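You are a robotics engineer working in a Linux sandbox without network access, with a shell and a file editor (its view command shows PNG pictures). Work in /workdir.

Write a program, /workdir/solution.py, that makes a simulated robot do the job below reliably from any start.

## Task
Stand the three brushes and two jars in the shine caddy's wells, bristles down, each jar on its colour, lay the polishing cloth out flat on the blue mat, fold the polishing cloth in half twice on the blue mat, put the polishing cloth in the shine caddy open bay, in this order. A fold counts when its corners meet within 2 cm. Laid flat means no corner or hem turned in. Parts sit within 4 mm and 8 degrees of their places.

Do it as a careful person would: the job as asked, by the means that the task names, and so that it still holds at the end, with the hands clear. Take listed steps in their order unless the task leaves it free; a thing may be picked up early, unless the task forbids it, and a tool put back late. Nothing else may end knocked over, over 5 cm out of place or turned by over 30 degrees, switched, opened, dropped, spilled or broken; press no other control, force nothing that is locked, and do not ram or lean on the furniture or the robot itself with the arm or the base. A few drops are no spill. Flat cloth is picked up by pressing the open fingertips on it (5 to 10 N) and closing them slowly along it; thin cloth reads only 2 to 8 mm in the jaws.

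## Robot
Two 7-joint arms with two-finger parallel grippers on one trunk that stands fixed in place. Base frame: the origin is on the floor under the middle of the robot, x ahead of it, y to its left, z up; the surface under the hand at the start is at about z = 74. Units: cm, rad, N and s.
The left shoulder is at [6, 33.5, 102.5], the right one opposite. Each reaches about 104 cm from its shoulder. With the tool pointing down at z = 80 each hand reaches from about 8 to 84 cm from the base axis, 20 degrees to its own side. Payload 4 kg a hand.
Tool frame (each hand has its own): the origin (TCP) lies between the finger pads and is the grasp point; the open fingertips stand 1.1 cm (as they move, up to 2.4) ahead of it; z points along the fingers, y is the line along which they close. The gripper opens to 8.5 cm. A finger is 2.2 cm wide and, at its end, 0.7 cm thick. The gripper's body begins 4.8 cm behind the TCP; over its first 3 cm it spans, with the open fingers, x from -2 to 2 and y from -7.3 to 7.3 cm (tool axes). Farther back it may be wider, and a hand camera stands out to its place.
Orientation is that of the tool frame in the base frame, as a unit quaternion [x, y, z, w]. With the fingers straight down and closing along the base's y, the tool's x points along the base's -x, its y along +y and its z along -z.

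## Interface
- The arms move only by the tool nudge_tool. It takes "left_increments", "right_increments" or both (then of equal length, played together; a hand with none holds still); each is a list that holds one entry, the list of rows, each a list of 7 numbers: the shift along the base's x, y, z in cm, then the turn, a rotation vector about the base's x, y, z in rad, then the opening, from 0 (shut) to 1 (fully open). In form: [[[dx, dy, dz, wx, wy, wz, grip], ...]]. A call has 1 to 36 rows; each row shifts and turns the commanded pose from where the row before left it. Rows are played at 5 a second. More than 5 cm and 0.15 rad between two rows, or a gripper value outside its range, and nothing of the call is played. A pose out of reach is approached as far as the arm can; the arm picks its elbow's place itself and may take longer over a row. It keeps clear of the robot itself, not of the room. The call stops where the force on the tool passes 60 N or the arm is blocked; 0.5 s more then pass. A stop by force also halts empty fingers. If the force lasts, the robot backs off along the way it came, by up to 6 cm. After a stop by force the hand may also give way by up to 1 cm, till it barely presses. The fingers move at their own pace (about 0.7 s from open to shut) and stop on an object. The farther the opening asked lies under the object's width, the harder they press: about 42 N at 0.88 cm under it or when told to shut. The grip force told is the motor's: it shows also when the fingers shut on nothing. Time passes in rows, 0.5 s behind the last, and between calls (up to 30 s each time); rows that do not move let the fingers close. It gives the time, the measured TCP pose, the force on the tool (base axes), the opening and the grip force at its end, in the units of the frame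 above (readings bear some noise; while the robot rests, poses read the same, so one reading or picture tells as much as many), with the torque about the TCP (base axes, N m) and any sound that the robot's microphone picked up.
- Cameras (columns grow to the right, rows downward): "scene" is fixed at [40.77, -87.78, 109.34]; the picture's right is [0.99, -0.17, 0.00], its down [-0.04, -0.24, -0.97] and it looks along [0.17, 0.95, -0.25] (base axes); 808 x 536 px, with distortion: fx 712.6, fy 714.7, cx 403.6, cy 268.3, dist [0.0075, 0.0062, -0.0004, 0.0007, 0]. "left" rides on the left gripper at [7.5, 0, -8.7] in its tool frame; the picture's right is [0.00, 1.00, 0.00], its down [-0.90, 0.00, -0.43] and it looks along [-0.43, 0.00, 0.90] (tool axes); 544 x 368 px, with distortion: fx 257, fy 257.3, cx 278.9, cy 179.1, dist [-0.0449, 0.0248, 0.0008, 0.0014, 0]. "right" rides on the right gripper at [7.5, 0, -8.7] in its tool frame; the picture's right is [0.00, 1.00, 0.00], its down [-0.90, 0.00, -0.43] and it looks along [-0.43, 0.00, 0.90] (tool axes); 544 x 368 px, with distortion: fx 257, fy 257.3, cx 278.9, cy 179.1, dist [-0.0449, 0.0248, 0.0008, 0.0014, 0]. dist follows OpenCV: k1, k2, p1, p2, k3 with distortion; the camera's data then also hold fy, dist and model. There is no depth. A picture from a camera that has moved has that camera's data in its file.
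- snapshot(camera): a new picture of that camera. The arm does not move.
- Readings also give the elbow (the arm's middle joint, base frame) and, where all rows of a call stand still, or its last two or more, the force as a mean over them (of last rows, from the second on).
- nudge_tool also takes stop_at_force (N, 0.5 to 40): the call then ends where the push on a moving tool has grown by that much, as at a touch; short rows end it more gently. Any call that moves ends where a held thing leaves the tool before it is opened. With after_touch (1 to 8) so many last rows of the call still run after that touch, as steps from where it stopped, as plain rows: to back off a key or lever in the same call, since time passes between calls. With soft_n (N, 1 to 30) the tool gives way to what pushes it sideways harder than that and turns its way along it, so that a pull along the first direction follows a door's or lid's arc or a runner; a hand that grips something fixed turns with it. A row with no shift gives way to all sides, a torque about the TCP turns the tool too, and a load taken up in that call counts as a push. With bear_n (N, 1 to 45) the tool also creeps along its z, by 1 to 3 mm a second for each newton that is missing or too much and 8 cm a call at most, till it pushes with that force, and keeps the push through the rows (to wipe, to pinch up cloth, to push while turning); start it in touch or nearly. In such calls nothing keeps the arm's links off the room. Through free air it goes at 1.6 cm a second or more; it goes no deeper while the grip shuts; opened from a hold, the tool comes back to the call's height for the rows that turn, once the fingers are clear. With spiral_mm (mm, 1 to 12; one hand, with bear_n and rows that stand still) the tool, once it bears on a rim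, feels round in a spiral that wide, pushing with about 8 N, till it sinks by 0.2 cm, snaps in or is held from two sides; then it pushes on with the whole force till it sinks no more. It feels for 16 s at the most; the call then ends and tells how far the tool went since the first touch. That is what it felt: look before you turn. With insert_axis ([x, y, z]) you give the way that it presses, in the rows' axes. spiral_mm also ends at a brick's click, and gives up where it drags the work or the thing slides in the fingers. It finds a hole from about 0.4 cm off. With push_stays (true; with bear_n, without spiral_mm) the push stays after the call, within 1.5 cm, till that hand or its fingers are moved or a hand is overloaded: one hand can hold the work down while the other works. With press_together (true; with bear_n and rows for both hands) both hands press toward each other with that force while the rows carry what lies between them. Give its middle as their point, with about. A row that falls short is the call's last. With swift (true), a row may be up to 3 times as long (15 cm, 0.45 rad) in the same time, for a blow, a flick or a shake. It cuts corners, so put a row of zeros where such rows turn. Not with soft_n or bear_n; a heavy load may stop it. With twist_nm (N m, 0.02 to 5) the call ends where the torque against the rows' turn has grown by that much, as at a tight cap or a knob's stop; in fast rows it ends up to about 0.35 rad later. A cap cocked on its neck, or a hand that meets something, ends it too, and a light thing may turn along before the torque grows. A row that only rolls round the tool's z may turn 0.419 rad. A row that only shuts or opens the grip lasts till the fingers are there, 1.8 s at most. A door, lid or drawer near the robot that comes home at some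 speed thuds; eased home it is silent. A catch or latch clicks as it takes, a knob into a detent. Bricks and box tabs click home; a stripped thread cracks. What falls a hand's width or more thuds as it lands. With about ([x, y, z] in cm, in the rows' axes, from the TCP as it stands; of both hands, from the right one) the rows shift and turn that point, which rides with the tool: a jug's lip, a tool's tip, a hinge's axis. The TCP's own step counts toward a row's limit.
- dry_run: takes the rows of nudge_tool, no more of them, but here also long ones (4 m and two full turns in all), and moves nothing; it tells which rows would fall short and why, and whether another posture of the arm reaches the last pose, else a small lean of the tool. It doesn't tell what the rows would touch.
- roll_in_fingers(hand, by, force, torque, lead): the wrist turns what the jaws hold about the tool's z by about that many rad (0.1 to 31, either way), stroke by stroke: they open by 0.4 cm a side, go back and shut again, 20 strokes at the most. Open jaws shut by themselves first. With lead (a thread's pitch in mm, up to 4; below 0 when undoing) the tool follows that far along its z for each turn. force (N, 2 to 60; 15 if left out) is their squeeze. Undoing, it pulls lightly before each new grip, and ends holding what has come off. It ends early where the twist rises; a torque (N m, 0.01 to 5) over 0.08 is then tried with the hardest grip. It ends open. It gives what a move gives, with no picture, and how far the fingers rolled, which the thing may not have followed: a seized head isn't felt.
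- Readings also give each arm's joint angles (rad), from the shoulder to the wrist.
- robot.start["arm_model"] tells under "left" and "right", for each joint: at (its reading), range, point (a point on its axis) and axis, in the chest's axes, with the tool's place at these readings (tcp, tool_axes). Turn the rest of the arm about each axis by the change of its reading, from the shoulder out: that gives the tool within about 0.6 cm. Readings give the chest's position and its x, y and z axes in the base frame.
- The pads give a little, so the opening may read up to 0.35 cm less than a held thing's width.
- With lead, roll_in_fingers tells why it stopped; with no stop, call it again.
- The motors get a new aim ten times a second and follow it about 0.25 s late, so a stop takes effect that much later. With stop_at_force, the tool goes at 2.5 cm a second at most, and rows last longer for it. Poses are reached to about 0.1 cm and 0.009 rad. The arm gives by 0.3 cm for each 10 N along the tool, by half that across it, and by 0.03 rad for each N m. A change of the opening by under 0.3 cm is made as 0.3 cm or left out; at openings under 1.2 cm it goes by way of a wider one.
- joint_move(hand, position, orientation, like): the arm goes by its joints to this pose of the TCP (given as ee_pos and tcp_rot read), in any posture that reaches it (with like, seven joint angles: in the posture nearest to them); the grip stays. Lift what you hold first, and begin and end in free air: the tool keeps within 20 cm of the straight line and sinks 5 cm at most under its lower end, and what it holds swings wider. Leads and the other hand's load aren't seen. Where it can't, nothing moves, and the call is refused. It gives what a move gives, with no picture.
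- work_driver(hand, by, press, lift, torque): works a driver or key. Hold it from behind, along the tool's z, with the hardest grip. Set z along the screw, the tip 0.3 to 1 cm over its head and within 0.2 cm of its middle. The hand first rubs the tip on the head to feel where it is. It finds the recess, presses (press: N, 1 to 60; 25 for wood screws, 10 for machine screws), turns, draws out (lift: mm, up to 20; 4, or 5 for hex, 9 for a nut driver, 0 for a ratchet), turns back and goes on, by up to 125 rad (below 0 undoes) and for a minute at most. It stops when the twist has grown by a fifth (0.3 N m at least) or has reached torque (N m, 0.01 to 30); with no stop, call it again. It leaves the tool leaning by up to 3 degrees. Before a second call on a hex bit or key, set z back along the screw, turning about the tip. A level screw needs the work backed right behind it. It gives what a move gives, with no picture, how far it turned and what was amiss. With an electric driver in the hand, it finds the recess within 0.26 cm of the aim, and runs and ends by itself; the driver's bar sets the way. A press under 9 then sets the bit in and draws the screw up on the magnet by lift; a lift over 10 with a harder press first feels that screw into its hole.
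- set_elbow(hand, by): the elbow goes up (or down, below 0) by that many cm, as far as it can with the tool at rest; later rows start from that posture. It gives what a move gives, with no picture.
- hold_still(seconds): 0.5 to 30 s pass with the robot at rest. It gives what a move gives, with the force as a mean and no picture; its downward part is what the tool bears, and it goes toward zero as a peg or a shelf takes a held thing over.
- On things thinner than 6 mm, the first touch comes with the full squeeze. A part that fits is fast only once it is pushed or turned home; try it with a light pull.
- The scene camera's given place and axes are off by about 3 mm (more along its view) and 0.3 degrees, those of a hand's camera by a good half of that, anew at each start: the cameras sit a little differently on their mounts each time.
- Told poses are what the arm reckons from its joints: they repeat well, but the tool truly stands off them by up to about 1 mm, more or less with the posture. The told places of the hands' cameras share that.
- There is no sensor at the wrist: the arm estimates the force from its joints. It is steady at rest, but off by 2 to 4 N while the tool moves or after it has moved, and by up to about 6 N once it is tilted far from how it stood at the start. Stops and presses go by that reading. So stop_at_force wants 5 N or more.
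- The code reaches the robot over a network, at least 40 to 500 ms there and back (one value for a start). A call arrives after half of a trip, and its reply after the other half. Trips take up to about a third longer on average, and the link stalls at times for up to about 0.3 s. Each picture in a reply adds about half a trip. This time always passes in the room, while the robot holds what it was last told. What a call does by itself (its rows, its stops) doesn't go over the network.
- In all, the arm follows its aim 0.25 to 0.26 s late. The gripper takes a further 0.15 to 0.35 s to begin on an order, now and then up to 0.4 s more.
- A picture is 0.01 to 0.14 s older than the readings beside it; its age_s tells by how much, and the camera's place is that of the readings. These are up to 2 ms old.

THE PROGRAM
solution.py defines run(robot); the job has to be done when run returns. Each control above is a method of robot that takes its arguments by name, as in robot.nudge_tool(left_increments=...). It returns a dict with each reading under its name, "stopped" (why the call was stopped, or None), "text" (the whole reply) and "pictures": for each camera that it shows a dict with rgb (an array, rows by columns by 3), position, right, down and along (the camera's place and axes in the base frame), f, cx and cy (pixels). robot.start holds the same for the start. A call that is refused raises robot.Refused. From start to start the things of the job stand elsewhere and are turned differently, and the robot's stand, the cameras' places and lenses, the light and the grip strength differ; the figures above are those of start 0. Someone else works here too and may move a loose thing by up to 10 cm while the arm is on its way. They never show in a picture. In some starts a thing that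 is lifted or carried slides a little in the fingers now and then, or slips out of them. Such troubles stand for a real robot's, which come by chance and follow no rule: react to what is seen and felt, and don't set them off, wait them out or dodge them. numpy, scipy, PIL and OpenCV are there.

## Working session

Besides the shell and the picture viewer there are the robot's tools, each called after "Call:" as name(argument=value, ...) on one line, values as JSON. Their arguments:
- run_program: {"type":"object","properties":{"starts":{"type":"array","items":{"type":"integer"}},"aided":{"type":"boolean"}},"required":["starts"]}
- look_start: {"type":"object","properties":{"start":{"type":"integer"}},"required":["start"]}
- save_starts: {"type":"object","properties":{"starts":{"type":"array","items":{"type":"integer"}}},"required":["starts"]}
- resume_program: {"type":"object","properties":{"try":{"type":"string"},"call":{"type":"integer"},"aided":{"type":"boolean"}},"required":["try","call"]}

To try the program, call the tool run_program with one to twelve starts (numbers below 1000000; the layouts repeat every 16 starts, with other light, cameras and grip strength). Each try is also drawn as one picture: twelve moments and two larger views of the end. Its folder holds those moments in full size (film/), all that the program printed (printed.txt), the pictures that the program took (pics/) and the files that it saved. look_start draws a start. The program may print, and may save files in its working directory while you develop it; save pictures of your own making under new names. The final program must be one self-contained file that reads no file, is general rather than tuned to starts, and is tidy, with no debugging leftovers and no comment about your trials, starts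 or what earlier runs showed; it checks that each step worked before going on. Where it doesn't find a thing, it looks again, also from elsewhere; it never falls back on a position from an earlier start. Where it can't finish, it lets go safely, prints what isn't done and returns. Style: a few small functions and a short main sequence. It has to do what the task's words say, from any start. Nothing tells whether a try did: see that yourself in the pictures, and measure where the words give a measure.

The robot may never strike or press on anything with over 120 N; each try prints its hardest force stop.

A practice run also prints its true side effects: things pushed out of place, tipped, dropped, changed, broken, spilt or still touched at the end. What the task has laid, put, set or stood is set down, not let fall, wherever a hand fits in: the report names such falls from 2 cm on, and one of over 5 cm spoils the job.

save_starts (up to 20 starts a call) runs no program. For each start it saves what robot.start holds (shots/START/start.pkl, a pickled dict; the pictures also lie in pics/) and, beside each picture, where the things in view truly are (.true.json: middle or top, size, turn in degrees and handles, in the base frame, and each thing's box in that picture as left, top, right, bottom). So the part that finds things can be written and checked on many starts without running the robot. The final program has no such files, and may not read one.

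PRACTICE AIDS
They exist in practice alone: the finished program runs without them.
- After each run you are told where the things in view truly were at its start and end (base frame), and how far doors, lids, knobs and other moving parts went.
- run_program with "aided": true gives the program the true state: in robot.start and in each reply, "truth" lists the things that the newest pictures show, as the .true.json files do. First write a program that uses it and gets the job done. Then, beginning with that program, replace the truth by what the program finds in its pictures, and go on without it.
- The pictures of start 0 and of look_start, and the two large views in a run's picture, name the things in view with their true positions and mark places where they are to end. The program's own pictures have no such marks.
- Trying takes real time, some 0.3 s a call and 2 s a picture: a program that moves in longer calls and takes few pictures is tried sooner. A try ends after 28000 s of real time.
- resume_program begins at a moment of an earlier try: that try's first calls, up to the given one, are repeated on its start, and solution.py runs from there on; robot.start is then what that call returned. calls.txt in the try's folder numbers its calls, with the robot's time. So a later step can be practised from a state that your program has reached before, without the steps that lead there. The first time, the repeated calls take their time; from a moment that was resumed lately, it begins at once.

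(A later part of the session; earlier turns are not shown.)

```bash
cd /workdir; cat src/motion.py src/vision.py src/cloth.py
```

```text
from collections import namedtuple

import cv2
import numpy as np
from scipy.optimize import least_squares
from scipy.spatial.transform import Rotation

HANDS = ("left", "right")
OTHER = {"left": "right", "right": "left"}
SIDE = {"left": 1, "right": -1}
TABLE = 74.0
MAT = TABLE + 0.1
OPEN = 8.5
WRIST_TO_TCP = 30.95
WRIST_REACH = 71.5
CAMERA_ON_TOP = Rotation.from_quat([1, 0, 0, 0])
UP = np.array([0.0, 0.0, 1.0])
CAMERA = np.array([7.5, 0.0, -8.7])


class Failed(Exception):
    """A step did not work out."""


# ---------------------------------------------------------------- geometry

def unit(v):
    return np.asarray(v, float) / (np.linalg.norm(v) + 1e-9)


def heading(degrees):
    return np.array([np.cos(np.radians(degrees)), np.sin(np.radians(degrees))])


def bearing(v):
    return np.degrees(np.arctan2(v[1], v[0]))


def wrap(degrees, period=360):
    return (degrees + period / 2) % period - period / 2


def at(xy, z):
    return np.array([xy[0], xy[1], z], float)


def aim(yaw=0, lean=0, roll=0):
    """Tool pointing down, camera on the far side, leaning forward along the yaw (degrees)."""
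    return Rotation.from_euler("ZXY", [yaw, roll, -lean], degrees=True) * CAMERA_ON_TOP


def angles(turn):
    yaw, roll, pitch = (turn * CAMERA_ON_TOP.inv()).as_euler("ZXY", degrees=True)
    return np.array([yaw, -pitch, roll])


def shoulder(hand):
    return np.array([6.0, 33.5 * SIDE[hand], 102.5])


def reaches(hand, point, turn):
    wrist = point - WRIST_TO_TCP * turn.apply(UP)
    return np.linalg.norm(wrist - shoulder(hand)) < WRIST_REACH


def least_lean(hand, points, yaw, least=0):
    """The smallest lean with which the hand reaches all the points, or None."""
    for lean in range(least, 56):
        if all(reaches(hand, p, aim(yaw, lean)) for p in points):
            return lean
    return None


def tip_ahead(gap):
    """How far the fingertips stand ahead of the TCP at this opening."""
    return 2.4 - 1.3 * (gap / OPEN) ** 2


# ---------------------------------------------------------------- arms

class Arms:
    """Moves both hands along straight legs and keeps track of their commanded poses."""

    def __init__(self, robot):
        self.robot = robot
        self.reading = robot.start
        self.place, self.turn, self.gap = {}, {}, {}
        self.camera_shift = {hand: 0.0 for hand in HANDS}
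        for hand in HANDS:
            self.sync(hand)
            self.gap[hand] = OPEN

    def sync(self, hand):
        self.place[hand] = self.tcp(hand)
        self.turn[hand] = Rotation.from_quat(self.reading[hand + "_tcp_rot"])

    def tcp(self, hand):
        return np.array(self.reading[hand + "_ee_pos"], float)

    def width(self, hand):
        return self.reading[hand + "_finger_gap"]

    def force(self, hand):
        return np.array(self.reading[hand + "_ft_force"], float)

    def look(self, camera):
        picture = dict(self.robot.snapshot(camera=camera)["pictures"][camera])
        picture["position"] = np.array(picture["position"]) + self.camera_shift.get(camera, 0) * np.array(picture["right"])
        return picture

    def play(self, rows, **options):
        """Plays rows for one or both hands; True if all of them were played in full."""
        for first in range(0, len(next(iter(rows.values()))), 36):
            part = {hand: np.array(own[first:first + 36], float) for hand, own in rows.items()}
            self.reading = self.robot.nudge_tool(
                **{hand + "_increments": [own.tolist()] for hand, own in part.items()}, **options)
            cut = bool(self.reading["stopped"]) or "out of reach" in self.reading["text"]
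            for hand, own in part.items():
                self.place[hand] = self.place[hand] + own[:, :3].sum(0)
                for row in own:
                    self.turn[hand] = Rotation.from_rotvec(row[3:6]) * self.turn[hand]
                self.gap[hand] = own[-1, 6] * OPEN
                if cut or np.linalg.norm(self.place[hand] - self.tcp(hand)) > 0.8:
                    self.sync(hand)
            if cut:
                return False
        return True

    def move(self, *legs, step=4.0, ease=False, rest=0, **options):
        """Each leg maps hands to (place, turn, gap), where None or a missing item means no change."""
        hands = [hand for hand in HANDS if any(hand in leg for leg in legs)]
        now = {hand: (self.place[hand], self.turn[hand], self.gap[hand]) for hand in hands}
        rows = {hand: [] for hand in hands}
        for leg in legs:
            goal = {hand: [old if new is None else new for old, new in
                           zip(now[hand], [*leg.get(hand, ()), None, None, None])] for hand in hands}
            count = max(self.rows_needed(now[hand], goal[hand], step) for hand in hands)
            share = np.linspace(0, 1, int(np.ceil(count * (1.6 if ease else 1))) + 1)
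            if ease:
                share = (1 - np.cos(np.pi * share)) / 2
            for hand in hands:
                rows[hand] += self.rows_between(now[hand], goal[hand], share)
            now = goal
        for hand in hands:
            rows[hand] += [[0] * 6 + [now[hand][2] / OPEN]] * rest
        return self.play(rows, **options)

    @staticmethod
    def rows_needed(start, goal, step):
        yaw, lean, roll = np.abs(angles(goal[1]) - angles(start[1]))
        return max(1, np.linalg.norm(np.subtract(goal[0], start[0])) / step, (np.hypot(yaw, lean) + roll) / 8.2)

    @staticmethod
    def rows_between(start, goal, share):
        shifts = np.outer(np.diff(share), np.subtract(goal[0], start[0]))
        turns = [aim(*((1 - s) * angles(start[1]) + s * angles(goal[1]))) for s in share]
        return [[*shift, *(after * before.inv()).as_rotvec(), goal[2] / OPEN]
                for shift, before, after in zip(shifts, turns, turns[1:])]

    def raise_elbows(self, hands=HANDS):
        for hand in hands:
            self.reading = self.robot.set_elbow(hand=hand, by=30)

    def fell_short(self):
        return not self.reading["stopped"] or "blocked" in self.reading["text"]

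    def twisted(self, hand):
        joints = self.reading[hand + "_joint angles"]
        return abs(joints[4]) > 1.6 or abs(joints[6]) > 2.4

    def untwist(self, hand, place, turn):
        """Brings an arm whose wrist has flipped over back to its usual posture, at a pose in free air."""
        print("## untwist", hand, self.reading[hand + "_joint angles"])
        try:
            self.reading = self.robot.joint_move(hand=hand, position=list(place), orientation=turn.as_quat().tolist(),
                                                 like=[0, 0.5, 0, 1.7, 0, 0.6, 0])
        except self.robot.Refused:
            print("## refused")
        self.sync(hand)

    def turn_cameras_up(self):
        """Half a turn of each wrist, the way its joint allows, so that leaning lifts the camera."""
        self.play({hand: [[0, 0, 0, 0, 0, np.sign(self.reading[hand + "_joint angles"][6]) * SIDE[hand] * np.pi / 8, 1]] * 8
                   for hand in HANDS})


# ---------------------------------------------------------------- pictures

def project(picture, points):
    """Pixel coordinates of points given in the base frame."""
    ray = np.asarray(points, float) - picture["position"]
    depth = np.maximum(ray @ picture["along"], 1e-3)
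    x = np.clip(ray @ picture["right"] / depth, -2, 2)
    y = np.clip(ray @ picture["down"] / depth, -2, 2)
    k1, k2, p1, p2, k3 = picture["dist"]
    r2 = x * x + y * y
    gain = 1 + r2 * (k1 + r2 * (k2 + r2 * k3))
    u = x * gain + 2 * p1 * x * y + p2 * (r2 + 2 * x * x)
    v = y * gain + 2 * p2 * x * y + p1 * (r2 + 2 * y * y)
    return np.stack([picture["f"] * u + picture["cx"], picture["fy"] * v + picture["cy"]], -1)


def rays(picture, pixels):
    """Unit directions in the base frame of the lines of sight through the pixels."""
    lens = np.array([[picture["f"], 0, picture["cx"]], [0, picture["fy"], picture["cy"]], [0, 0, 1]])
    flat = cv2.undistortPoints(np.asarray(pixels, float).reshape(-1, 1, 2), lens, np.asarray(picture["dist"], float))
    sight = flat[:, 0] @ np.array([picture["right"], picture["down"]]) + picture["along"]
    return sight / np.linalg.norm(sight, axis=1, keepdims=True)


def sample(picture, points):
    """Colours that the picture shows at a 2-D array of points; black outside it."""
    pixels = project(picture, points).astype(np.float32)
    return cv2.remap(picture["rgb"], pixels[..., 0], pixels[..., 1], cv2.INTER_LINEAR)


class Plan:
    """A picture redrawn as a map of the level plane at height z."""

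    def __init__(self, picture, z, low, high, cell=0.1):
        self.low, self.cell = np.array(low, float), cell
        x, y = np.meshgrid(np.arange(low[0], high[0], cell), np.arange(low[1], high[1], cell))
        self.xy = np.dstack([x, y])
        self.rgb = sample(picture, np.dstack([x, y, np.full_like(x, z)]))

    def lookup(self, layer, spots):
        """The values of a layer of this map at spots given in cm."""
        cells = np.clip(np.round((spots - self.low) / self.cell).astype(int), 0, np.array(layer.shape[1::-1]) - 1)
        return layer[cells[..., 1], cells[..., 0]]

    def outlines(self, mask, least_area):
        """Outlines of the mask's patches in cm, the largest first."""
        mask = cv2.morphologyEx(mask.astype(np.uint8), cv2.MORPH_OPEN, np.ones((3, 3), np.uint8))
        found = cv2.findContours(mask, cv2.RETR_EXTERNAL, cv2.CHAIN_APPROX_NONE)[0]
        found = [c[:, 0] * self.cell + self.low for c in found]
        return sorted((c for c in found if area(c) > least_area), key=area, reverse=True)


def area(outline):
    return cv2.contourArea(outline.astype(np.float32))


def disc(radius):
    return cv2.getStructuringElement(cv2.MORPH_ELLIPSE, (2 * radius + 1, 2 * radius + 1))


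def channels(rgb):
    return cv2.split(cv2.GaussianBlur(rgb, (0, 0), 1.0).astype(np.float32) + 4)


def green(rgb):
    r, g, b = channels(rgb)
    return (g > 1.17 * r) & (g > 1.04 * b) & (g > 25)


def blue(rgb):
    r, g, b = channels(rgb)
    return (b > 1.45 * r) & (b > 1.2 * g) & (b > 40)



# ---------------------------------------------------------------- seeing the cloth

CLOTH_LONG, CLOTH_SHORT = 33.0, 25.7
ROUNDS = 6
DEEP = [True]
RING = np.array([heading(a) for a in range(0, 360, 4)])


class Mat:
    """The blue mat: the middle of its free part and the y of its left edge."""

    def __init__(self, middle, left):
        self.middle, self.left = np.array(middle, float), left

    def above(self, ahead, aside, height):
        return at(self.middle + [ahead, aside], MAT + height)


class Cloth:
    """The cloth as one picture from above shows it."""

    def __init__(self, picture, mat, z=MAT + 0.15):
        self.plan = Plan(picture, z, mat.middle - [24, 42], (mat.middle[0] + 26, mat.left + 2))
        self.mask = green(self.plan.rgb)
        found = self.plan.outlines(self.mask, 8)
        if not found:
            raise Failed("the cloth is not in sight")
        self.outline, self.rims = found[0], np.vstack(found)

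    def around(self, tips, radius):
        """Which points of a ring around each tip lie on the cloth."""
        return self.plan.lookup(self.mask, np.asarray(tips)[..., None, :] + radius * RING)

    def inward(self, tip):
        return unit(RING[self.around(tip, 3.0)].sum(0))

    def tip_along(self, way, near=None):
        """The farthest point along a direction, of the whole outline or of its part near a spot."""
        part = self.outline if near is None else self.rims[np.linalg.norm(self.rims - near, axis=1) < 4]
        if not len(part):
            raise Failed("the cloth's corner is not where it was")
        return part[np.argmax(part @ way)]

    def corner(self, ahead, aside):
        return self.tip_along(np.array([ahead, aside], float))

    def creases(self):
        """A map of how much the shading changes near each spot of the cloth."""
        shade = np.log(cv2.GaussianBlur(self.plan.rgb[..., 1].astype(np.float32) + 10, (0, 0), 1.5))
        inner = cv2.erode(self.mask.astype(np.uint8), disc(5)).astype(np.float32)
        change = np.hypot(*np.gradient(shade, self.plan.cell)) * inner
        return cv2.GaussianBlur(change, (0, 0), 12) / (cv2.GaussianBlur(inner, (0, 0), 12) + 1e-3)

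    def bluntness(self, tips):
        """How far the outline at each tip is from that of a square corner."""
        return sum(np.abs(self.around(tips, radius).mean(-1) - 0.26) for radius in (1.5, 3, 4.5))

    def distance(self, spots):
        return np.linalg.norm(np.asarray(spots)[:, None] - self.outline, axis=2).min(1)

    def across(self, ends):
        """The direction from the line between two tips into the cloth."""
        way = heading(bearing(ends["left"] - ends["right"]) + 90)
        return way * np.sign(way @ (self.outline.mean(0) - ends["left"]))

    def doubt(self, ends, length):
        """How unlike a bare hem of that length the outline between two tips is: a true one seldom scores over 3."""
        tips = np.array([ends["left"], ends["right"]])
        spots = np.linspace(*tips, 14)
        blunt = self.bluntness(tips).sum()
        creased = self.plan.lookup(self.creases(), spots[1:-1] + 1.5 * self.across(ends)).mean()
        return 0.5 * abs(np.linalg.norm(tips[0] - tips[1]) - length) + 0.5 * self.distance(spots).max() + 3 * blunt + 8 * creased

    def frame(self):
        """Where straight lines along the four sides meet: far left, near left, near right and far right."""
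        box = cv2.boxPoints(cv2.minAreaRect(self.outline.astype(np.float32)))
        box = sorted(box, key=lambda corner: bearing(corner - box.mean(0)) % 360)
        lines = []
        for start, end in zip(np.roll(box, 1, 0), box):
            along, aside = ((self.outline - (start + end) / 2) @ axes_of([0, 0, 0, bearing(end - start)]).T).T
            side = self.outline[(np.abs(along) < 0.38 * np.linalg.norm(end - start)) & (np.abs(aside) < 3.5)]
            dx, dy, x, y = cv2.fitLine((side if len(side) > 9 else np.array([start, end])).astype(np.float32), cv2.DIST_L1, 0, 0.01, 0.01)[:, 0]
            lines.append(np.cross([x, y, 1], [x + dx, y + dy, 1]))
        meetings = np.cross(lines, np.roll(lines, -1, 0))
        return meetings[:, :2] / meetings[:, 2:]


def park(hand, mat):
    """Beside the mat, looking across it."""
    return [50, mat.middle[1] + 30 * SIDE[hand], 102], aim(-30 * SIDE[hand], 30), OPEN


def survey(arms, hand, spot, height=36):
    """A picture from above the spot with the fingers out of the way."""
    yaw = np.clip(bearing(spot - shoulder(hand)[:2]), -20, 20)
    reach(arms, {hand: (at(spot - 0.36 * height * heading(yaw), MAT + height), aim(yaw, 30), OPEN)})
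    return arms.look(hand)


def find_mat(arms):
    for spot in ([70, 8], [66, 16], [66, -2]):
        plan = Plan(survey(arms, "left", np.array(spot, float)), MAT, (42, -35), (100, 50), 0.2)
        for outline in plan.outlines(blue(plan.rgb), 300):
            size = np.ptp(outline, axis=0)
< truncated lines 366-469 >
...P for hand in hands}
    reach(arms, {hand: (back[hand],) for hand in hands}, {hand: (back[hand] + [-3, 5 * SIDE[hand], 10],) for hand in hands})


def pinch_turn(hand, spot, inward):
    """A turn of the tool that reaches the spot and closes about across the inward direction."""
    options = []
    for yaw in SIDE[hand] * np.arange(-95, 60, 5):
        lean = least_lean(hand, [at(spot + 4 * unit(spot - shoulder(hand)[:2]), MAT + 8)], yaw, 18)
        if lean is not None:
            options.append((lean + 0.7 * abs(wrap(yaw - bearing(inward), 180)) + 0.1 * abs(yaw + 20 * SIDE[hand]), yaw, lean))
    if not options:
        raise Failed("the cloth lies out of reach")
    return aim(*min(options)[1:])


def take(arms, hand, mat, tip, inward, turn, grips):
    """Looks at a tip of the cloth from close by and tries the grips, each an offset from it and an opening."""
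    for least, (offset, gap) in zip((0.145, 0.145, 0.05), grips):
        reach(arms, {hand: (tcp_over(tip + offset, turn, gap) + 3 * UP - 7 * turn.apply(UP), turn, gap)})
        tip = Cloth(arms.look(hand), mat).tip_along(-inward, tip)
        print("   tip", tip.round(1), inward.round(2), angles(turn).round())
        if pinch(arms, hand, tip + offset, turn, gap, 0.15, 3.5, least):
            return
    raise Failed("the cloth could not be pinched")


def take_tip(arms, hand, mat, cloth, tip):
    """Pinches a tip of the cloth from its two sides."""
    inward = cloth.inward(tip)
    arms.raise_elbows([hand])
    take(arms, hand, mat, tip, inward, pinch_turn(hand, tip, inward), [(1.3 * inward, 3.2), (1.7 * inward, 3.6), (2.2 * inward, 4.2)])


def take_hem_end(arms, hand, mat, cloth, ends):
    """Pinches across a hem at one of its ends, so that the cloth leaves the fingers flat."""
    along, across = unit(ends[OTHER[hand]] - ends[hand]), cloth.across(ends)
    turn, inset = (aim(bearing(along), 25), 0.9) if along[0] > -0.7 else (aim(bearing(-along), 40), 2.0)
    grips = [(inset * along + 0.3 * across, 3.0), ((inset + 0.3) * along + 0.9 * across, 3.4), ((inset + 0.7) * along + 2 * across, 4.0)]
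    if DEEP[0]: grips = [((inset + 0.3 * k) * along + (2.0 + 0.3 * k) * across, 2.8 + 0.4 * k) for k in range(3)]
    take(arms, hand, mat, ends[hand], unit(along + across), turn, grips)


def pair(centre, span, left, right, line=90):
    """Both hands with the given turns, their fingertips this far apart along a line through the centre."""
    half = at(span / 2 * heading(line), 0)
    return {"left": tips_at(centre + half, left), "right": tips_at(centre - half, right)}


def abreast(centre, span, lean, toe_in=25):
    """The hands side by side, leaning away from the robot."""
    return pair(centre, span, aim(-toe_in, lean), aim(toe_in, lean))


def facing(centre, span, tilt, lean=25, line=90):
    """The hands side by side with their pads in one plane, which is tilted away from the robot."""
    return pair(centre, span, aim(line - 180, lean, tilt), aim(line, lean, -tilt), line)


def in_line(centre, span, tilt):
    """The left hand beyond the right one, which is tilted to the left to make room for it."""
    return pair(centre, span, aim(0, 42), aim(0, 25, tilt), 0)


def held_span(arms):
    return np.linalg.norm(fingertips(arms, "left") - fingertips(arms, "right"))


def stretch(arms, pose, full, slack=33):
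    """Lifts the cloth to a pose, given as a function of the span, and draws it out; the span that is just slack."""
    span = np.clip(held_span(arms), 12, min(full, slack))
    reach(arms, {hand: (arms.place[hand] + 6 * UP,) for hand in HANDS}, pose(span), step=3)
    if span < full - 0.3:
        reach(arms, pose(full), step=0.4, stop_at_force=5)
    return held_span(arms) - (1.0 if arms.reading["stopped"] else 0)


def pat(arms, paths, floor=MAT):
    """Each hand presses its shut fingertips straight down on its spots, one after the other."""
    turns = {hand: aim(0, least_lean(hand, [at(spot, MAT + 8) for spot in spots], 0, 5) or 50) for hand, spots in paths.items()}

    def over(index, height):
        return {hand: (tcp_over(spots[index], turns[hand], 0) + (floor - MAT + height) * UP, turns[hand], 0.1)
                for hand, spots in paths.items()}

    reach(arms, over(0, 8))
    count = len(next(iter(paths.values())))
    reach(arms, *[over(index, height) for index in range(count) for height in (2.2, -0.1, -0.1, 2.2)], over(-1, 8), step=0.9)


def set_down(arms, mat):
    """Lays whatever the hands still hold on the mat and opens them."""
    holders = [hand for hand in HANDS if holds_cloth(arms, hand)][:1]
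    others = [hand for hand in HANDS if hand not in holders]
    arms.move({hand: (None, None, 4.5) for hand in others}, rest=1)
    arms.move({hand: (at(arms.place[hand][:2] + [-3, 6 * SIDE[hand]], max(arms.place[hand][2], MAT + 20)),) for hand in others})
    for hand in holders:
        if arms.place[hand][2] > MAT + 9:
            arms.move({hand: (mat.above(-19, 0, 36), aim(-30 * SIDE[hand], 35))}, {hand: (mat.above(4, 0, 12),)}, {hand: (mat.above(4, 0, 4),)}, step=2)
        arms.move({hand: (None, None, 4.5)}, rest=1)
        arms.move({hand: (at(arms.place[hand], MAT + 20),)})


# ---------------------------------------------------------------- laying the cloth out

def lay_sideways(arms, mat, span):
    """Lets the cloth hang from the long edge held and draws it over the mat from left to right."""
    ahead, left = span / 2 - 14.5, mat.left - mat.middle[1]
    reach(arms, in_line(mat.above(ahead, left - 3, 29), span, 40), step=3)
    reach(arms, in_line(mat.above(ahead, left, 27), span, 40), ease=True, rest=3)
    mark(arms, f"hanging {span:.1f}")
    if DEEP[0]:
        reach(arms, in_line(mat.above(ahead, left, 22.5), span, 40), in_line(mat.above(ahead, left - 4, 21), span, 35),
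              in_line(mat.above(ahead, -6.5, 4), span, 25), in_line(mat.above(ahead, -8.8, 2.6), span, 20), step=1.5)
        for hand in HANDS:
            unpinch(arms, hand, heading(-90))
        return
    reach(arms, in_line(mat.above(ahead, left, 23.5), span, 40), in_line(mat.above(ahead, left - 4, 22), span, 35),
          in_line(mat.above(ahead, -7.5, 3.5), span, 25), in_line(mat.above(ahead, -10.5, 1.2), span, 20), step=1.5)
    let_go(arms, HANDS, 2.6)


def lay_towards(arms, mat, span):
    """Lets the cloth hang from the short edge held and draws it over the mat, towards the robot."""
    reach(arms, facing(mat.above(18.5, 0, 35), span, 52), ease=True, rest=3, step=3)
    mark(arms, f"hanging {span:.1f}")
    if DEEP[0]:
        reach(arms, facing(mat.above(18.5, 0, 30), span, 51), facing(mat.above(14.5, 0, 28.5), span, 46),
              facing(mat.above(0, 0, 14.5), span, 28), facing(mat.above(-11, 0, 4), span, 10),
              facing(mat.above(-13.4, 0, 2.4), span, 0), step=1.5)
        for hand in HANDS:
            unpinch(arms, hand, heading(180))
        return
    reach(arms, facing(mat.above(18.5, 0, 31), span, 51), facing(mat.above(14.5, 0, 29.5), span, 46),
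          facing(mat.above(0, 0, 15.5), span, 28), facing(mat.above(-12, 0, 3.5), span, 10),
          facing(mat.above(-15.6, 0, 1.0), span, 10), step=1.5)
    let_go(arms, HANDS, 3)


def take_neatest_corner(arms, mat, cloth, tried):
    """Pinches the tip that looks most like a lone corner and has not been tried; the hand that holds it."""
    tips = cloth.outline[::3]
    flaws = cloth.bluntness(tips) + cloth.plan.lookup(cloth.creases(), tips) + 0.1 * (tips[:, 0] - mat.middle[0] - 14).clip(0)
    tip = next((tip for tip in tips[np.argsort(flaws)] if apart(tip, tried, 4)), tips[0])
    tried.append(tip)
    hand = "left" if tip[1] > mat.middle[1] - 4 else "right"
    reach(arms, {OTHER[hand]: park(OTHER[hand], mat)})
    take_tip(arms, hand, mat, cloth, tip)
    return hand


def trail(arms, hand, mat):
    """Lets the cloth hang from one hand and draws it over the mat, so that its lowest corner trails; the way drawn."""
    side = SIDE[hand]
    reach(arms, {hand: (at(arms.place[hand], max(arms.place[hand][2], MAT + 17)),), OTHER[hand]: park(OTHER[hand], mat)})
    reach(arms, {hand: (mat.above(-13, -8 * side, 45), aim(-45 * side, 45))}, ease=True, rest=4)
    reach(arms, {hand: (mat.above(-8, -5 * side, 38),)}, {hand: (mat.above(16, 9 * side, 16), aim(-40 * side, 42))}, step=2)
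    return unit([29, 17 * side])


def take_diagonal(arms, mat, holder):
    """From one tip in a hand to two opposite corners, one in each hand; the span between them."""
    for _ in range(4):
        way, taker = trail(arms, holder, mat), OTHER[holder]
        yaw = -45 * SIDE[taker]
        reach(arms, {taker: (mat.above(-7, 0, 24) - at(8 * heading(yaw), 0), aim(yaw, 28), OPEN)})
        cloth = Cloth(arms.look(taker), mat)
        tip = cloth.tip_along(-way)
        length = np.linalg.norm(fingertips(arms, holder) - at(tip, MAT))
        mark(arms, f"trailed {length:.1f}")
        take_tip(arms, taker, mat, cloth, tip)
        span = stretch(arms, lambda span: abreast(mat.above(2, 0, 25), span, 40), 37)
        mark(arms, f"diagonal {span:.1f}")
        if span > 34.8:
            break
        arms.move({holder: (None, None, 4.0)}, rest=1)
        holder = taker
    else:
        raise Failed("the cloth does not open")
    return span


def take_short_edge(arms, mat, span):
    """Lays the cloth down from its diagonal and moves one hand to the corner that is nearer to the other hand."""
    reach(arms, abreast(mat.above(15, 0, 22), span - 1, 42), ease=True, rest=2)
    reach(arms, abreast(mat.above(11, 0, 17), span - 1, 42), abreast(mat.above(-3, 0, 7), span - 2, 42),
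          abreast(mat.above(-13, 0, 3), min(span - 2, 33), 45), step=2)
    mark(arms, "laid diagonal")
    tip = max((Cloth(arms.look(hand), mat).corner(1, 0) for hand in HANDS), key=lambda tip: tip[0])
    free = "right" if tip[1] > mat.middle[1] else "left"
    let_go(arms, [free])
    cloth = Cloth(survey(arms, free, mat.middle + [0, 3 * SIDE[free]], 26), mat)
    take_tip(arms, free, mat, cloth, cloth.tip_along(heading(0), tip))
    mark(arms, "took corner")


def open_up(arms, mat, cloth, tried):
    """Works the hands to the ends of a short edge and draws the cloth over the mat, away from the robot."""
    take_short_edge(arms, mat, take_diagonal(arms, mat, take_neatest_corner(arms, mat, cloth, tried)))
    span = stretch(arms, lambda span: abreast(mat.above(-6, 0, 36), span, 40), 33, 18)
    mark(arms, f"edge {span:.1f}")
    reach(arms, abreast(mat.above(-19, 0, 35), span, 20), ease=True, rest=4)
    reach(arms, abreast(mat.above(-19, 0, 31.5), span, 20), abreast(mat.above(-15, 0, 30), span, 20),
          abreast(mat.above(-2, 0, 18), span, 35, 15), abreast(mat.above(11, 0, 5.5), span, 35, 0),
          abreast(mat.above(14.5, 0, 1.8), span, 38, 0), step=1.5)
    let_go(arms, HANDS)


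def lay_by_near_hem(arms, mat, cloth, ends):
    for hand in HANDS:
        take_hem_end(arms, hand, mat, cloth, ends)
    mark(arms, f"took near {held_span(arms):.1f}")
    lay_towards(arms, mat, stretch(arms, lambda span: facing(mat.above(-5, 0, 36), span, 20), CLOTH_SHORT - 4.7 - 0.5 * DEEP[0]))


def lay_by_side_hem(arms, mat, cloth, ends):
    reach(arms, {"left": park("left", mat)})
    take_hem_end(arms, "right", mat, cloth, ends)
    reach(arms, {"right": tips_at(fingertips(arms, "right") + [0, 0, 3.5], aim(0, 25, 40))})
    take_hem_end(arms, "left", mat, cloth, ends)
    mark(arms, f"took side {held_span(arms):.1f}")
    lay_sideways(arms, mat, stretch(arms, lambda span: in_line(mat.above(0, 6, 28), span, 40), CLOTH_LONG - 4.2 - 0.7 * DEEP[0]))


def lies_flat(cloth, mat, slack=1.0):
    """Whether the outline is that of the whole cloth, with straight sides and all corners, lengthwise on the mat."""
    frame = cloth.frame()
    sides = np.linalg.norm(frame - np.roll(frame, -1, 0), axis=1)
    dents = cloth.distance(np.vstack(np.linspace(frame, np.roll(frame, -1, 0), 12)[2:-2]))
    beyond = np.abs(frame - mat.middle) - [18.5, mat.left - mat.middle[1]]
    if slack == 1: print("## flat?", frame.mean(0).round(1), sides.round(1), cloth.distance(frame).round(1), dents.max().round(1), beyond.max().round(1), round(area(cloth.outline)))
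    return (np.all(sides > np.array([CLOTH_LONG, CLOTH_SHORT] * 2) - slack * np.array([1.4, 0.9] * 2)) and beyond.max() < 1.0
            and cloth.distance(frame).max() < 1.2 * slack and dents.max() < 0.8 * slack
            and area(cloth.outline) > (1 - 0.06 * slack) * CLOTH_LONG * CLOTH_SHORT)


def press_corners(arms, cloth):
    frame = cloth.frame()
    paths = [[corner + depth * unit(np.sign(frame.mean(0) - corner)) for depth in (3.6, 2.2, 0.8)] for corner in frame]
    pat(arms, {"left": paths[0], "right": paths[3]})
    pat(arms, {"left": paths[1], "right": paths[2]})


def best_hem(cloth, mat, stale):
    """The name and the ends of the barest hem within reach, leaving out the stale ones."""
    ends = {"near": {"left": cloth.corner(-1, 1), "right": cloth.corner(-1, -1)},
            "left": {"left": cloth.corner(1, 1), "right": cloth.corner(-1, 1)},
            "right": {"left": cloth.corner(1, -1), "right": cloth.corner(-1, -1)}}
    doubts = {name: cloth.doubt(tips, CLOTH_SHORT - 0.4 if name == "near" else CLOTH_LONG - 0.5) for name, tips in ends.items()}
    print("## doubts", *np.round(list(doubts.values()), 1), stale)
    bare = [name for name, tips in ends.items() if name not in stale and doubts[name] < 4.2 and tips["right"][0] < mat.middle[0] - 5
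            and abs(wrap(bearing(tips["left"] - tips["right"]) - 90 * (name == "near"))) < 35]
    name = min(bare, key=doubts.get, default=None)
    return name, ends.get(name)


def spread(arms, mat):
    """Lifts and lays out the cloth until it lies flat with its long sides pointing away from the robot."""
    tried, stale, hem, before = [], [], None, 0
    for _ in range(ROUNDS):
        try:
            cloth = look_at_cloth(arms, mat)
            mark(arms, "look")
            if lies_flat(cloth, mat, 2.2):
                print("## STEP pat"); lies_flat(cloth, mat)
                press_corners(arms, cloth)
                cloth = look_at_cloth(arms, mat)
                mark(arms, "look")
            if lies_flat(cloth, mat):
                print("## STEP flat")
                return cloth
            share = area(cloth.outline) / (CLOTH_LONG * CLOTH_SHORT)
            stale = [] if not hem or share > before + 0.05 else [hem] + stale * (share < 0.88)
            (hem, ends), before = best_hem(cloth, mat, stale), share
            print(f"## STEP {hem}")
            arms.raise_elbows()
            if hem:
                (lay_by_near_hem if hem == "near" else lay_by_side_hem)(arms, mat, cloth, ends)
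            else:
                open_up(arms, mat, cloth, tried)
        except Failed as trouble:
            print("## trouble", trouble)
            set_down(arms, mat)
    cloth = look_at_cloth(arms, mat); mark(arms, "look"); lies_flat(cloth, mat)
    raise Failed("the cloth could not be laid flat")
```

```bash
cd /workdir; cat src/fold.py dev/u4.py dev/dbg.py
```

```text
# ---------------------------------------------------------------- folding the cloth and putting it away

def show_box(cloth, what):
    frame = cloth.frame()
    sides = np.linalg.norm(frame - np.roll(frame, -1, 0), axis=1)
    print("## box", what, frame.mean(0).round(1), sides.round(1), cloth.distance(frame).round(1), np.round(sorted(cv2.minAreaRect(cloth.outline.astype(np.float32))[1]), 1), round(area(cloth.outline)))


def fold_lengthwise(arms, mat, cloth):
    """Lifts the flat cloth by the middles of its short edges and lays it down doubled, the crease on the right."""
    far_left, near_left, near_right, far_right = cloth.frame()
    far, near = (far_left + far_right) / 2, (near_left + near_right) / 2
    along = unit(far - near)
    reach(arms, {"left": park("left", mat)})
    for hand, spot, lean in (("right", near + 0.9 * along, 25), ("left", far - 2.4 * along, 38)):
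        turn = aim(bearing(along), lean)
        over = tcp_over(spot, turn, 3.2)
        arms.raise_elbows([hand])
        reach(arms, {hand: (over + [-2, 5 * SIDE[hand], 10], turn, 3.2)}, {hand: (over + 3 * UP,)})
        if not any(pinch(arms, hand, spot, turn, 3.2, press, least=0.145) for press in (0.25, 0.4)):
            raise Failed("the cloth's edge could not be pinched")
        if hand == "right":
            reach(arms, {hand: tips_at(fingertips(arms, hand) + 0.5 * UP, aim(0, 25, 25))})
    span = held_span(arms)

    def line(aside, height):
        return pair(mat.above(-0.7, aside, height), span, aim(0, 40), aim(0, 25, 25), 0)

    reach(arms, line(0, 14), step=2)
    reach(arms, line(9, 14), ease=True, rest=4, step=1.5)
    meet(arms, "hang1")
    reach(arms, line(8, 11.5), line(4, 9.6), line(-1.5, 4.6), line(-4.5, 2.2), line(-6, 1.3), step=1.5)
    arms.move({hand: (None, None, 2.5) for hand in HANDS}, rest=1)
    reach(arms, {hand: (arms.place[hand] + [0, -1, 4],) for hand in HANDS},
          {hand: (arms.place[hand] + [-4, 12 * SIDE[hand], 12],) for hand in HANDS})


def rim_near(cloth, spot, outward, half=1.5):
    """The point of the outline that lies level with the spot."""
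    depth, aside = ((cloth.rims - spot) @ axes_of([0, 0, 0, bearing(outward)]).T).T
    depth = depth[(np.abs(aside) < half) & (np.abs(depth) < 3)]
    if not len(depth):
        raise Failed("the cloth's edge is not where it was")
    return spot + np.median(depth) * outward


def best_path(gains, cost):
    """The column to take in each row so that the gains less the costs of changing column are greatest."""
    columns = np.arange(gains.shape[1])
    total, steps = gains[0], []
    for row in gains[1:]:
        options = total - cost * np.abs(columns[:, None] - columns)
        steps.append(options.argmax(1))
        total = row + options.max(1)
    path = [total.argmax()]
    for step in steps[::-1]:
        path.insert(0, step[path[0]])
    return path


def look_at_hems(arms, mat, cloth):
    """The doubled cloth from close by, points along its left outline and how far inside them the upper hem shows."""
    far_left, near_left = cloth.frame()[:2]
    turn = aim(bearing(far_left - near_left) - 90, 38)
    reach(arms, {"left": (tcp_over((far_left + near_left) / 2, turn, 6) + [0, 3, 6], turn, 7)})
    picture = arms.look("left")
    cloth = Cloth(picture, mat, MAT + 0.2)
    far_left, near_left = cloth.frame()[:2]
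    along, outward = axes_of([0, 0, 0, bearing(far_left - near_left)])
    rim = cloth.outline[(cloth.outline - near_left) @ outward > -2.5]
    ends = np.quantile(rim @ along, [0, 1]) + [1, -1]
    spots = np.array([max(rim[np.abs(rim @ along - each) < 0.15], key=lambda spot: spot @ outward) for each in np.linspace(*ends, 61)])
    depths = np.arange(-0.5, 3.5, 0.05)
    grid = (spots[:, None, None] + np.linspace(-0.25, 0.25, 5)[:, None, None] * along - depths[:, None] * outward).reshape(305, -1, 2)
    shade = np.log(sample(picture, np.dstack([grid, 0 * grid[..., 0] + MAT + 0.25]))[..., 1] + 10.0).reshape(61, 5, -1).mean(1)
    gains = (np.roll(shade, -2, 1) - np.roll(shade, 2, 1)).clip(0, 0.15) * ((depths > 0.22) & (depths < 3.3)) + 0.035 * (np.abs(depths) < 0.01)
    depths = depths[best_path(gains, 0.006)]
    print("## hems", depths[[0, 3, 15, 30, 45, 57, 60]].round(2)); meet(arms, "hems")
    return cloth, spots, depths


def slide(arms, spot, shift):
    """Slides the uppermost layer of the cloth along with a fingertip."""
    turn = aim(-45, least_lean("left", [at(spot + [3, -3], MAT + 8)], -45, 15) or 50)
    reach(arms, {"left": (tcp_over(spot, turn, 0.1) + 5 * UP, turn, 0.1)})
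    touch(arms, "left", spot, turn, 0.1, 2)
    place = arms.place["left"] + at(shift, -0.1)
    reach(arms, {"left": (place,)}, step=0.4, rest=1)
    reach(arms, {"left": (place + 5 * UP,)})


def match_hems(arms, mat, cloth):
    """Smooths the upper layer's corners out to the lower ones; the cloth and the width of the lower layer's bare strip."""
    cloth, spots, depths = look_at_hems(arms, mat, cloth)
    outward = heading(bearing(spots[-1] - spots[0]) + 90)
    short = [(spots[index], depths[end]) for index, end in ((2, 0), (-3, -1)) if depths[end] > 1.0]
    for spot, depth in short:
        slide(arms, spot - (depth + 1.5) * outward, min(depth - 0.3, 2.0) * outward)
    if short:
        cloth, spots, depths = look_at_hems(arms, mat, cloth)
    return cloth, np.median(depths[26:35])


def take_both_hems(arms, hem, inward, strip):
    """Raises a ridge in the lower layer's bare strip, then pinches it farther in, where the upper layer lies over it."""
    turn = aim(bearing(inward), 28)
    reach(arms, {"left": (tcp_over(hem, turn, 3.4) + 4 * UP, turn, 3.4)})
    for inset in (0.15, 0.35, 0.55):
        touch(arms, "left", hem + inset * inward, turn, 3.4, 2)
        place = arms.place["left"]
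        arms.move({"left": (place - 0.25 * UP,)}, {"left": (None, None, 1.3)}, {"left": ()}, {"left": (place + 0.25 * UP,)},
                  {"left": (place + at((strip + 0.4) * inward, 0.25),)}, {"left": (None, None, 0)}, rest=1, step=0.6)
        print("## w l", arms.width("left"))
        if holds_cloth(arms, "left", 0.145):
            return arms.move({"left": (arms.place["left"] + 0.4 * UP,)})
        arms.move({"left": (None, None, 3.4)}, {"left": (place + 2 * UP,)})
    raise Failed("the hems could not be pinched")


def lay_packet(arms, place, yaw):
    """Lets the cloth hang from the crease held and draws it towards the robot until the crease lies at the place."""
    span = held_span(arms)

    def pose(ahead, height, tilt):
        return facing(place + at(ahead * heading(yaw), height), span, tilt, 32, yaw + 90)

    start = (fingertips(arms, "left") + fingertips(arms, "right")) / 2
    reach(arms, facing(at(start + [6 * (start[0] < 63), 0, 0], place[2] + 19.5), span, 15, 32), step=2)
    reach(arms, pose(16.5, 19.5, 25), ease=True, rest=4, step=2)
    meet(arms, "hang")
    reach(arms, pose(16, 15, 25), pose(12.5, 13.2, 25), pose(5, 5.5, 20), pose(1.8, 2.6, 10), pose(0, 1.5, 10), step=1.5)
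    arms.move({hand: (None, None, 2.6) for hand in HANDS}, rest=1)
    reach(arms, {hand: (arms.place[hand] + [-0.5, 0, 5],) for hand in HANDS},
          {hand: (arms.place[hand] + [-4, 6 * SIDE[hand], 14],) for hand in HANDS})


def fold_crosswise(arms, mat, cloth, strip):
    """Lifts the doubled cloth by its middle line and lays it down in four, the new crease towards the robot."""
    frame = cloth.frame()
    leftward = heading(bearing(frame[0] + frame[3] - frame[1] - frame[2]) + 90)
    hem, crease = (rim_near(cloth, frame.mean(0) + 6.4 * side * leftward, side * leftward) for side in (1, -1))
    arms.raise_elbows()
    take_both_hems(arms, hem, -leftward, strip)
    turn, spot = aim(bearing(leftward), 38), crease + 0.8 * leftward
    reach(arms, {"right": (tcp_over(spot, turn, 3.2) + [0, -4, 6], turn, 3.2)})
    show_box(Cloth(arms.look("right"), mat), "hand pinched")
    if not any(pinch(arms, "right", spot, turn, 3.2, press, 2.5, least=0.145) for press in (0.25, 0.4)):
        raise Failed("the crease could not be pinched")
    meet(arms, "took2")
    lay_packet(arms, mat.above(-13.5, 0, 0), 0)


def press_stack(arms, cloth, floor):
    """Pats down the corner of the folded cloth at which its four corners lie."""
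    far_left, near_left = cloth.frame()[:2]
    axes = axes_of([0, 0, 0, bearing(far_left - near_left)])
    pat(arms, {"left": [far_left - inset @ axes for inset in np.array([(3.6, 3.4), (1.2, 3.4), (3.6, 1.3), (1.2, 1.3)])]}, floor + 0.4)


def take_crease(arms, hand, crease, inward, turn):
    """Pins all layers with one fingertip and sweeps their crease up against it with the other."""
    touch(arms, hand, crease + 0.5 * inward, turn, 3, 3)
    place = arms.place[hand] - 0.2 * UP
    arms.move(*[{hand: (place + at((3 - gap) / 2 * inward, 0), None, gap)} for gap in np.linspace(3, 1.4, 4)],
              {hand: (place + at(1.25 * inward, 0), None, 0)}, rest=2)
    print("## w", hand[0], arms.width(hand))
    reach(arms, {hand: (arms.place[hand] + 0.5 * UP,)})


def take_packet(arms, mat, cloth):
    """Takes the folded cloth by the two ends of its near crease."""
    near_left, near_right = cloth.frame()[1:3]
    leftward = unit(near_left - near_right)
    inward = heading(bearing(leftward) - 90)
    spots = {"left": near_left - 1.3 * leftward, "right": near_right + 1.3 * leftward}
    turns = {hand: aim(bearing(-SIDE[hand] * leftward), 30, 6 * SIDE[hand]) for hand in HANDS}
    reach(arms, {hand: (tcp_over(spots[hand], turns[hand], 6) + at(3 * SIDE[hand] * leftward, 5), turns[hand], 6) for hand in HANDS})
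    arms.raise_elbows()
    for hand in HANDS:
        take_crease(arms, hand, rim_near(Cloth(arms.look(hand), mat, MAT + 0.7), spots[hand], -inward), inward, turns[hand])
def see(arms, mat, name):
    cloth = look_at_cloth(arms, mat); mark(arms, 'look'); print('## STEP', name); meet(arms, name, False); show_box(cloth, name)
    return cloth
def quick_spread(arms, mat):
    tried, stale, hem, before = [], [], None, 0
    for _ in range(4):
        try:
            cloth = look_at_cloth(arms, mat)
            mark(arms, "look")
            if lies_flat(cloth, mat, 2.0):
                print("## STEP laid"); lies_flat(cloth, mat)
                return cloth
            share = area(cloth.outline) / (CLOTH_LONG * CLOTH_SHORT)
            stale = [] if not hem or share > before + 0.05 else [hem] + stale * (share < 0.88)
            (hem, ends), before = best_hem(cloth, mat, stale), share
            print(f"## STEP {hem}")
            arms.raise_elbows()
            if hem:
                (lay_by_near_hem if hem == "near" else lay_by_side_hem)(arms, mat, cloth, ends)
            else:
                open_up(arms, mat, cloth, tried)
        except Failed as trouble:
            print("## trouble", trouble)
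            set_down(arms, mat)
    cloth = see(arms, mat, 'laid')
    if lies_flat(cloth, mat, 2.0): return cloth
    raise Failed("the cloth could not be laid flat")
def iron(arms, hand, mat, tip, outward, z=0.15, tag=''):
    yaw = wrap(bearing(outward) + 90, 180)
    turn = aim(yaw, least_lean(hand, [at(tip, MAT + 7)], yaw, 0) or 0)
    spot = tip - 4.0 * outward
    reach(arms, {hand: (tcp_over(tip, turn, 6) + 5 * UP - 4 * turn.apply(UP), turn, 7)})
    print('## hand corner', tag); arms.look(hand)
    reach(arms, {hand: (tcp_over(spot, turn, 1.3) + 4 * UP, turn, 1.3)})
    touch(arms, hand, spot, turn, 1.3, 1.5 + z)
    sweep(arms, hand, outward, 5.8)
    reach(arms, {hand: (arms.place[hand] + 9 * UP,)})
def square_up(arms, mat, cloth, gain):
    frame = cloth.frame()
    excess = np.linalg.norm(frame[0] - frame[2]) - np.linalg.norm(frame[1] - frame[3])
    print('## excess', round(excess, 1))
    if abs(excess) < 0.7: return False
    ends = dict(zip(HANDS, frame[[1, 3]] if excess > 0 else frame[[0, 2]]))
    way = unit(ends['left'] - ends['right'])
    spots = {h: ends[h] - 4.5 * SIDE[h] * way for h in HANDS}
    turns = {h: aim(0, least_lean(h, [at(ends[h], MAT + 7)], 0, 5)) for h in HANDS}
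    reach(arms, {h: (tcp_over(spots[h], turns[h], 0.1) + 6 * UP, turns[h], 0.1) for h in HANDS})
    for h in HANDS: touch(arms, h, spots[h], turns[h], 0.1)
    reach(arms, {h: (arms.place[h] + at(SIDE[h] * way * gain * abs(excess) / 2, -0.1),) for h in HANDS}, step=0.3, rest=1)
    meet(arms, 'pulled')
    reach(arms, {h: (arms.place[h] + 8 * UP,) for h in HANDS})
    return True
def bare_strip(arms, mat, cloth):
    for _ in range(3):
        cloth, spots, depths = look_at_hems(arms, mat, cloth)
        strip = np.median(depths[26:35])
        if strip > 0.35 or _ == 2: break
        inward = heading(bearing(spots[-1] - spots[0]) - 90)
        turn = aim(bearing(inward), 28)
        reach(arms, {"left": (tcp_over(spots[30] + 1.2 * inward, turn, 3.4) + 4 * UP, turn, 3.4)})
        touch(arms, "left", spots[30] + 1.2 * inward, turn, 3.4, 2)
        place = arms.place['left'] + at((1.0 + 0.3 * _) * inward, 0)
        reach(arms, {'left': (place,)}, step=0.3, rest=1)
        reach(arms, {'left': (place + 4 * UP,)})
    return cloth, strip
def run(robot):
    arms = Arms(Spy(robot))
    DEEP[0] = int(abs(robot.start['left_ee_pos'][0]) * 100 + 0.5) % 3 != 0
    print('## deep', DEEP[0])
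    arms.turn_cameras_up()
    arms.move({'right': ([50, -38, 102], aim(30, 30))})
    try:
        mat = find_mat(arms)
        print('## mat', mat.middle, mat.left)
        centre_cameras(arms, mat)
        cloth = quick_spread(arms, mat)
        frame = cloth.frame()
        arms.raise_elbows()
        for hand, ks in (('left', (0, 1)), ('right', (3, 2))):
            reach(arms, {OTHER[hand]: park(OTHER[hand], mat)})
            for k in ks:
                iron(arms, hand, mat, frame[k], unit(unit(frame[k] - frame[k - 1]) + unit(frame[k] - frame[(k + 1) % 4])), tag=k)
        cloth = see(arms, mat, 'ironed')
        for gain in (1.0, 1.5):
            if not square_up(arms, mat, cloth, gain): break
            cloth = see(arms, mat, 'squared')
        mark(arms, 'look'); print('## STEP flat'); lies_flat(cloth, mat)
        fold_lengthwise(arms, mat, cloth)
        cloth = see(arms, mat, 'f1')
        fold_crosswise(arms, mat, *bare_strip(arms, mat, cloth))
        cloth = see(arms, mat, 'f2')
        frame = cloth.frame()
        iron(arms, 'left', mat, frame[0], unit(unit(frame[0] - frame[3]) + unit(frame[0] - frame[1])), 1.0, 'stack')
        cloth = see(arms, mat, 'f2p')
    except Failed as trouble:
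        print('## FAILED', trouble)

# ---- debugging
import time, pickle
_log = open('log.txt', 'w')
def print(*a):
    _log.write(' '.join(map(str, a)) + '\n'); _log.flush()
np.set_printoptions(precision=2, suppress=True, legacy='1.25')
class Spy:
    def __init__(s, robot):
        s.r = robot; s.n = 0; s.Refused = robot.Refused; s.start = robot.start; s.truth = robot.start.get('truth', []); s.t0 = time.time()
        if 'left_ee_pos' not in s.start: s.start = robot.hold_still(seconds=0.5)
    def __getattr__(s, name):
        def call(**kw):
            L = getattr(s.r, name)(**kw); s.n += 1
            s.truth = L.get('truth', [])
            if name == 'snapshot':
                print(f"[{s.n}] snap {kw['camera']}")
            elif 'time_s' in L:
                hs = [h for h in ('left', 'right') if h + '_increments' in kw]
                print(f"[{s.n}] t={L['time_s']}/{time.time()-s.t0:.0f}{' STOP' if L['stopped'] else ''}", *[f"{h[0]} p={L[h+'_ee_pos']} a={angles(Rotation.from_quat(L[h+'_tcp_rot'])).round().astype(int).tolist()} f={L[h+'_ft_force']} gap={L[h+'_finger_gap']} e={np.round(L[h+'_elbow']).astype(int).tolist()} q={np.round(L[h+'_joint angles'],1).tolist()}" for h in hs])
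                extra = [l[:120] for l in L['text'].split('\n') if not l.startswith(('time_s', 'left_', 'right_', 'chest', 'left joints', 'right joints')) and 'as much as was asked' not in l and 'stops so far' not in l]
                if extra: print('   !!', extra)
            return L
        return call
def truth(arms, name):
    return [t for t in arms.robot.truth if t['name'] == name]
def mark(arms, text, snap=True):
    if snap and 'truth' in arms.robot.r.start: arms.look('scene')
    t = truth(arms, 'polishing cloth')
    if not t: return print('##', text)
    c = np.array(t[0]['own_corners'])
    tips = {h: arms.tcp(h) + 1.6 * arms.turn[h].apply(UP) for h in HANDS if arms.gap[h] == 0}
    near = {h[0]: (int(np.argmin(np.linalg.norm(c - p, axis=1))), round(float(np.min(np.linalg.norm(c - p, axis=1))), 1)) for h, p in tips.items()}
    print('##', text, near, c.tolist(), 'open', t[0]['lies_open'], 'top', t[0]['top_z'], 'edges', np.linalg.norm(c - np.roll(c, -1, 0), axis=1).round(1))
def resume(robot):
    arms = Arms(Spy(robot))
    for h in HANDS: arms.gap[h] = 0 if arms.width(h) < 1 else min(OPEN, arms.width(h))
    return arms
def meet(arms, text, snap=True):
    if 'truth' not in arms.robot.r.start: return
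    if snap: arms.look('scene')
    t = truth(arms, 'polishing cloth')
    if not t: return print('## meet', text, 'unseen')
    c = np.array(t[0]['own_corners'])
    print('## meet', text, *[f'{i}{j}={np.linalg.norm(c[i] - c[j]):.1f}' for i in range(4) for j in range(i) if np.linalg.norm(c[i] - c[j]) < 8], c.tolist(), 'open', t[0]['lies_open'])
def true_pose(arms, pose, caddy=0):
    names = ('shine caddy',) if caddy else ('black cream jar', 'brown cream jar', 'dauber brush', 'shine brush')
    ts = [t for t in arms.robot.truth if t['name'] in names]
    if not ts: return ''
    t = min(ts, key=lambda t: np.linalg.norm(pose[:2] - t['centre'][:2]))
    return f"err {pose[:3] - [*t['centre'][:2], t['foot_top_z'][0]]} yaw {wrap(pose[3] - t['yaw'], 90):.1f} tilt {t['tilt']}"
```

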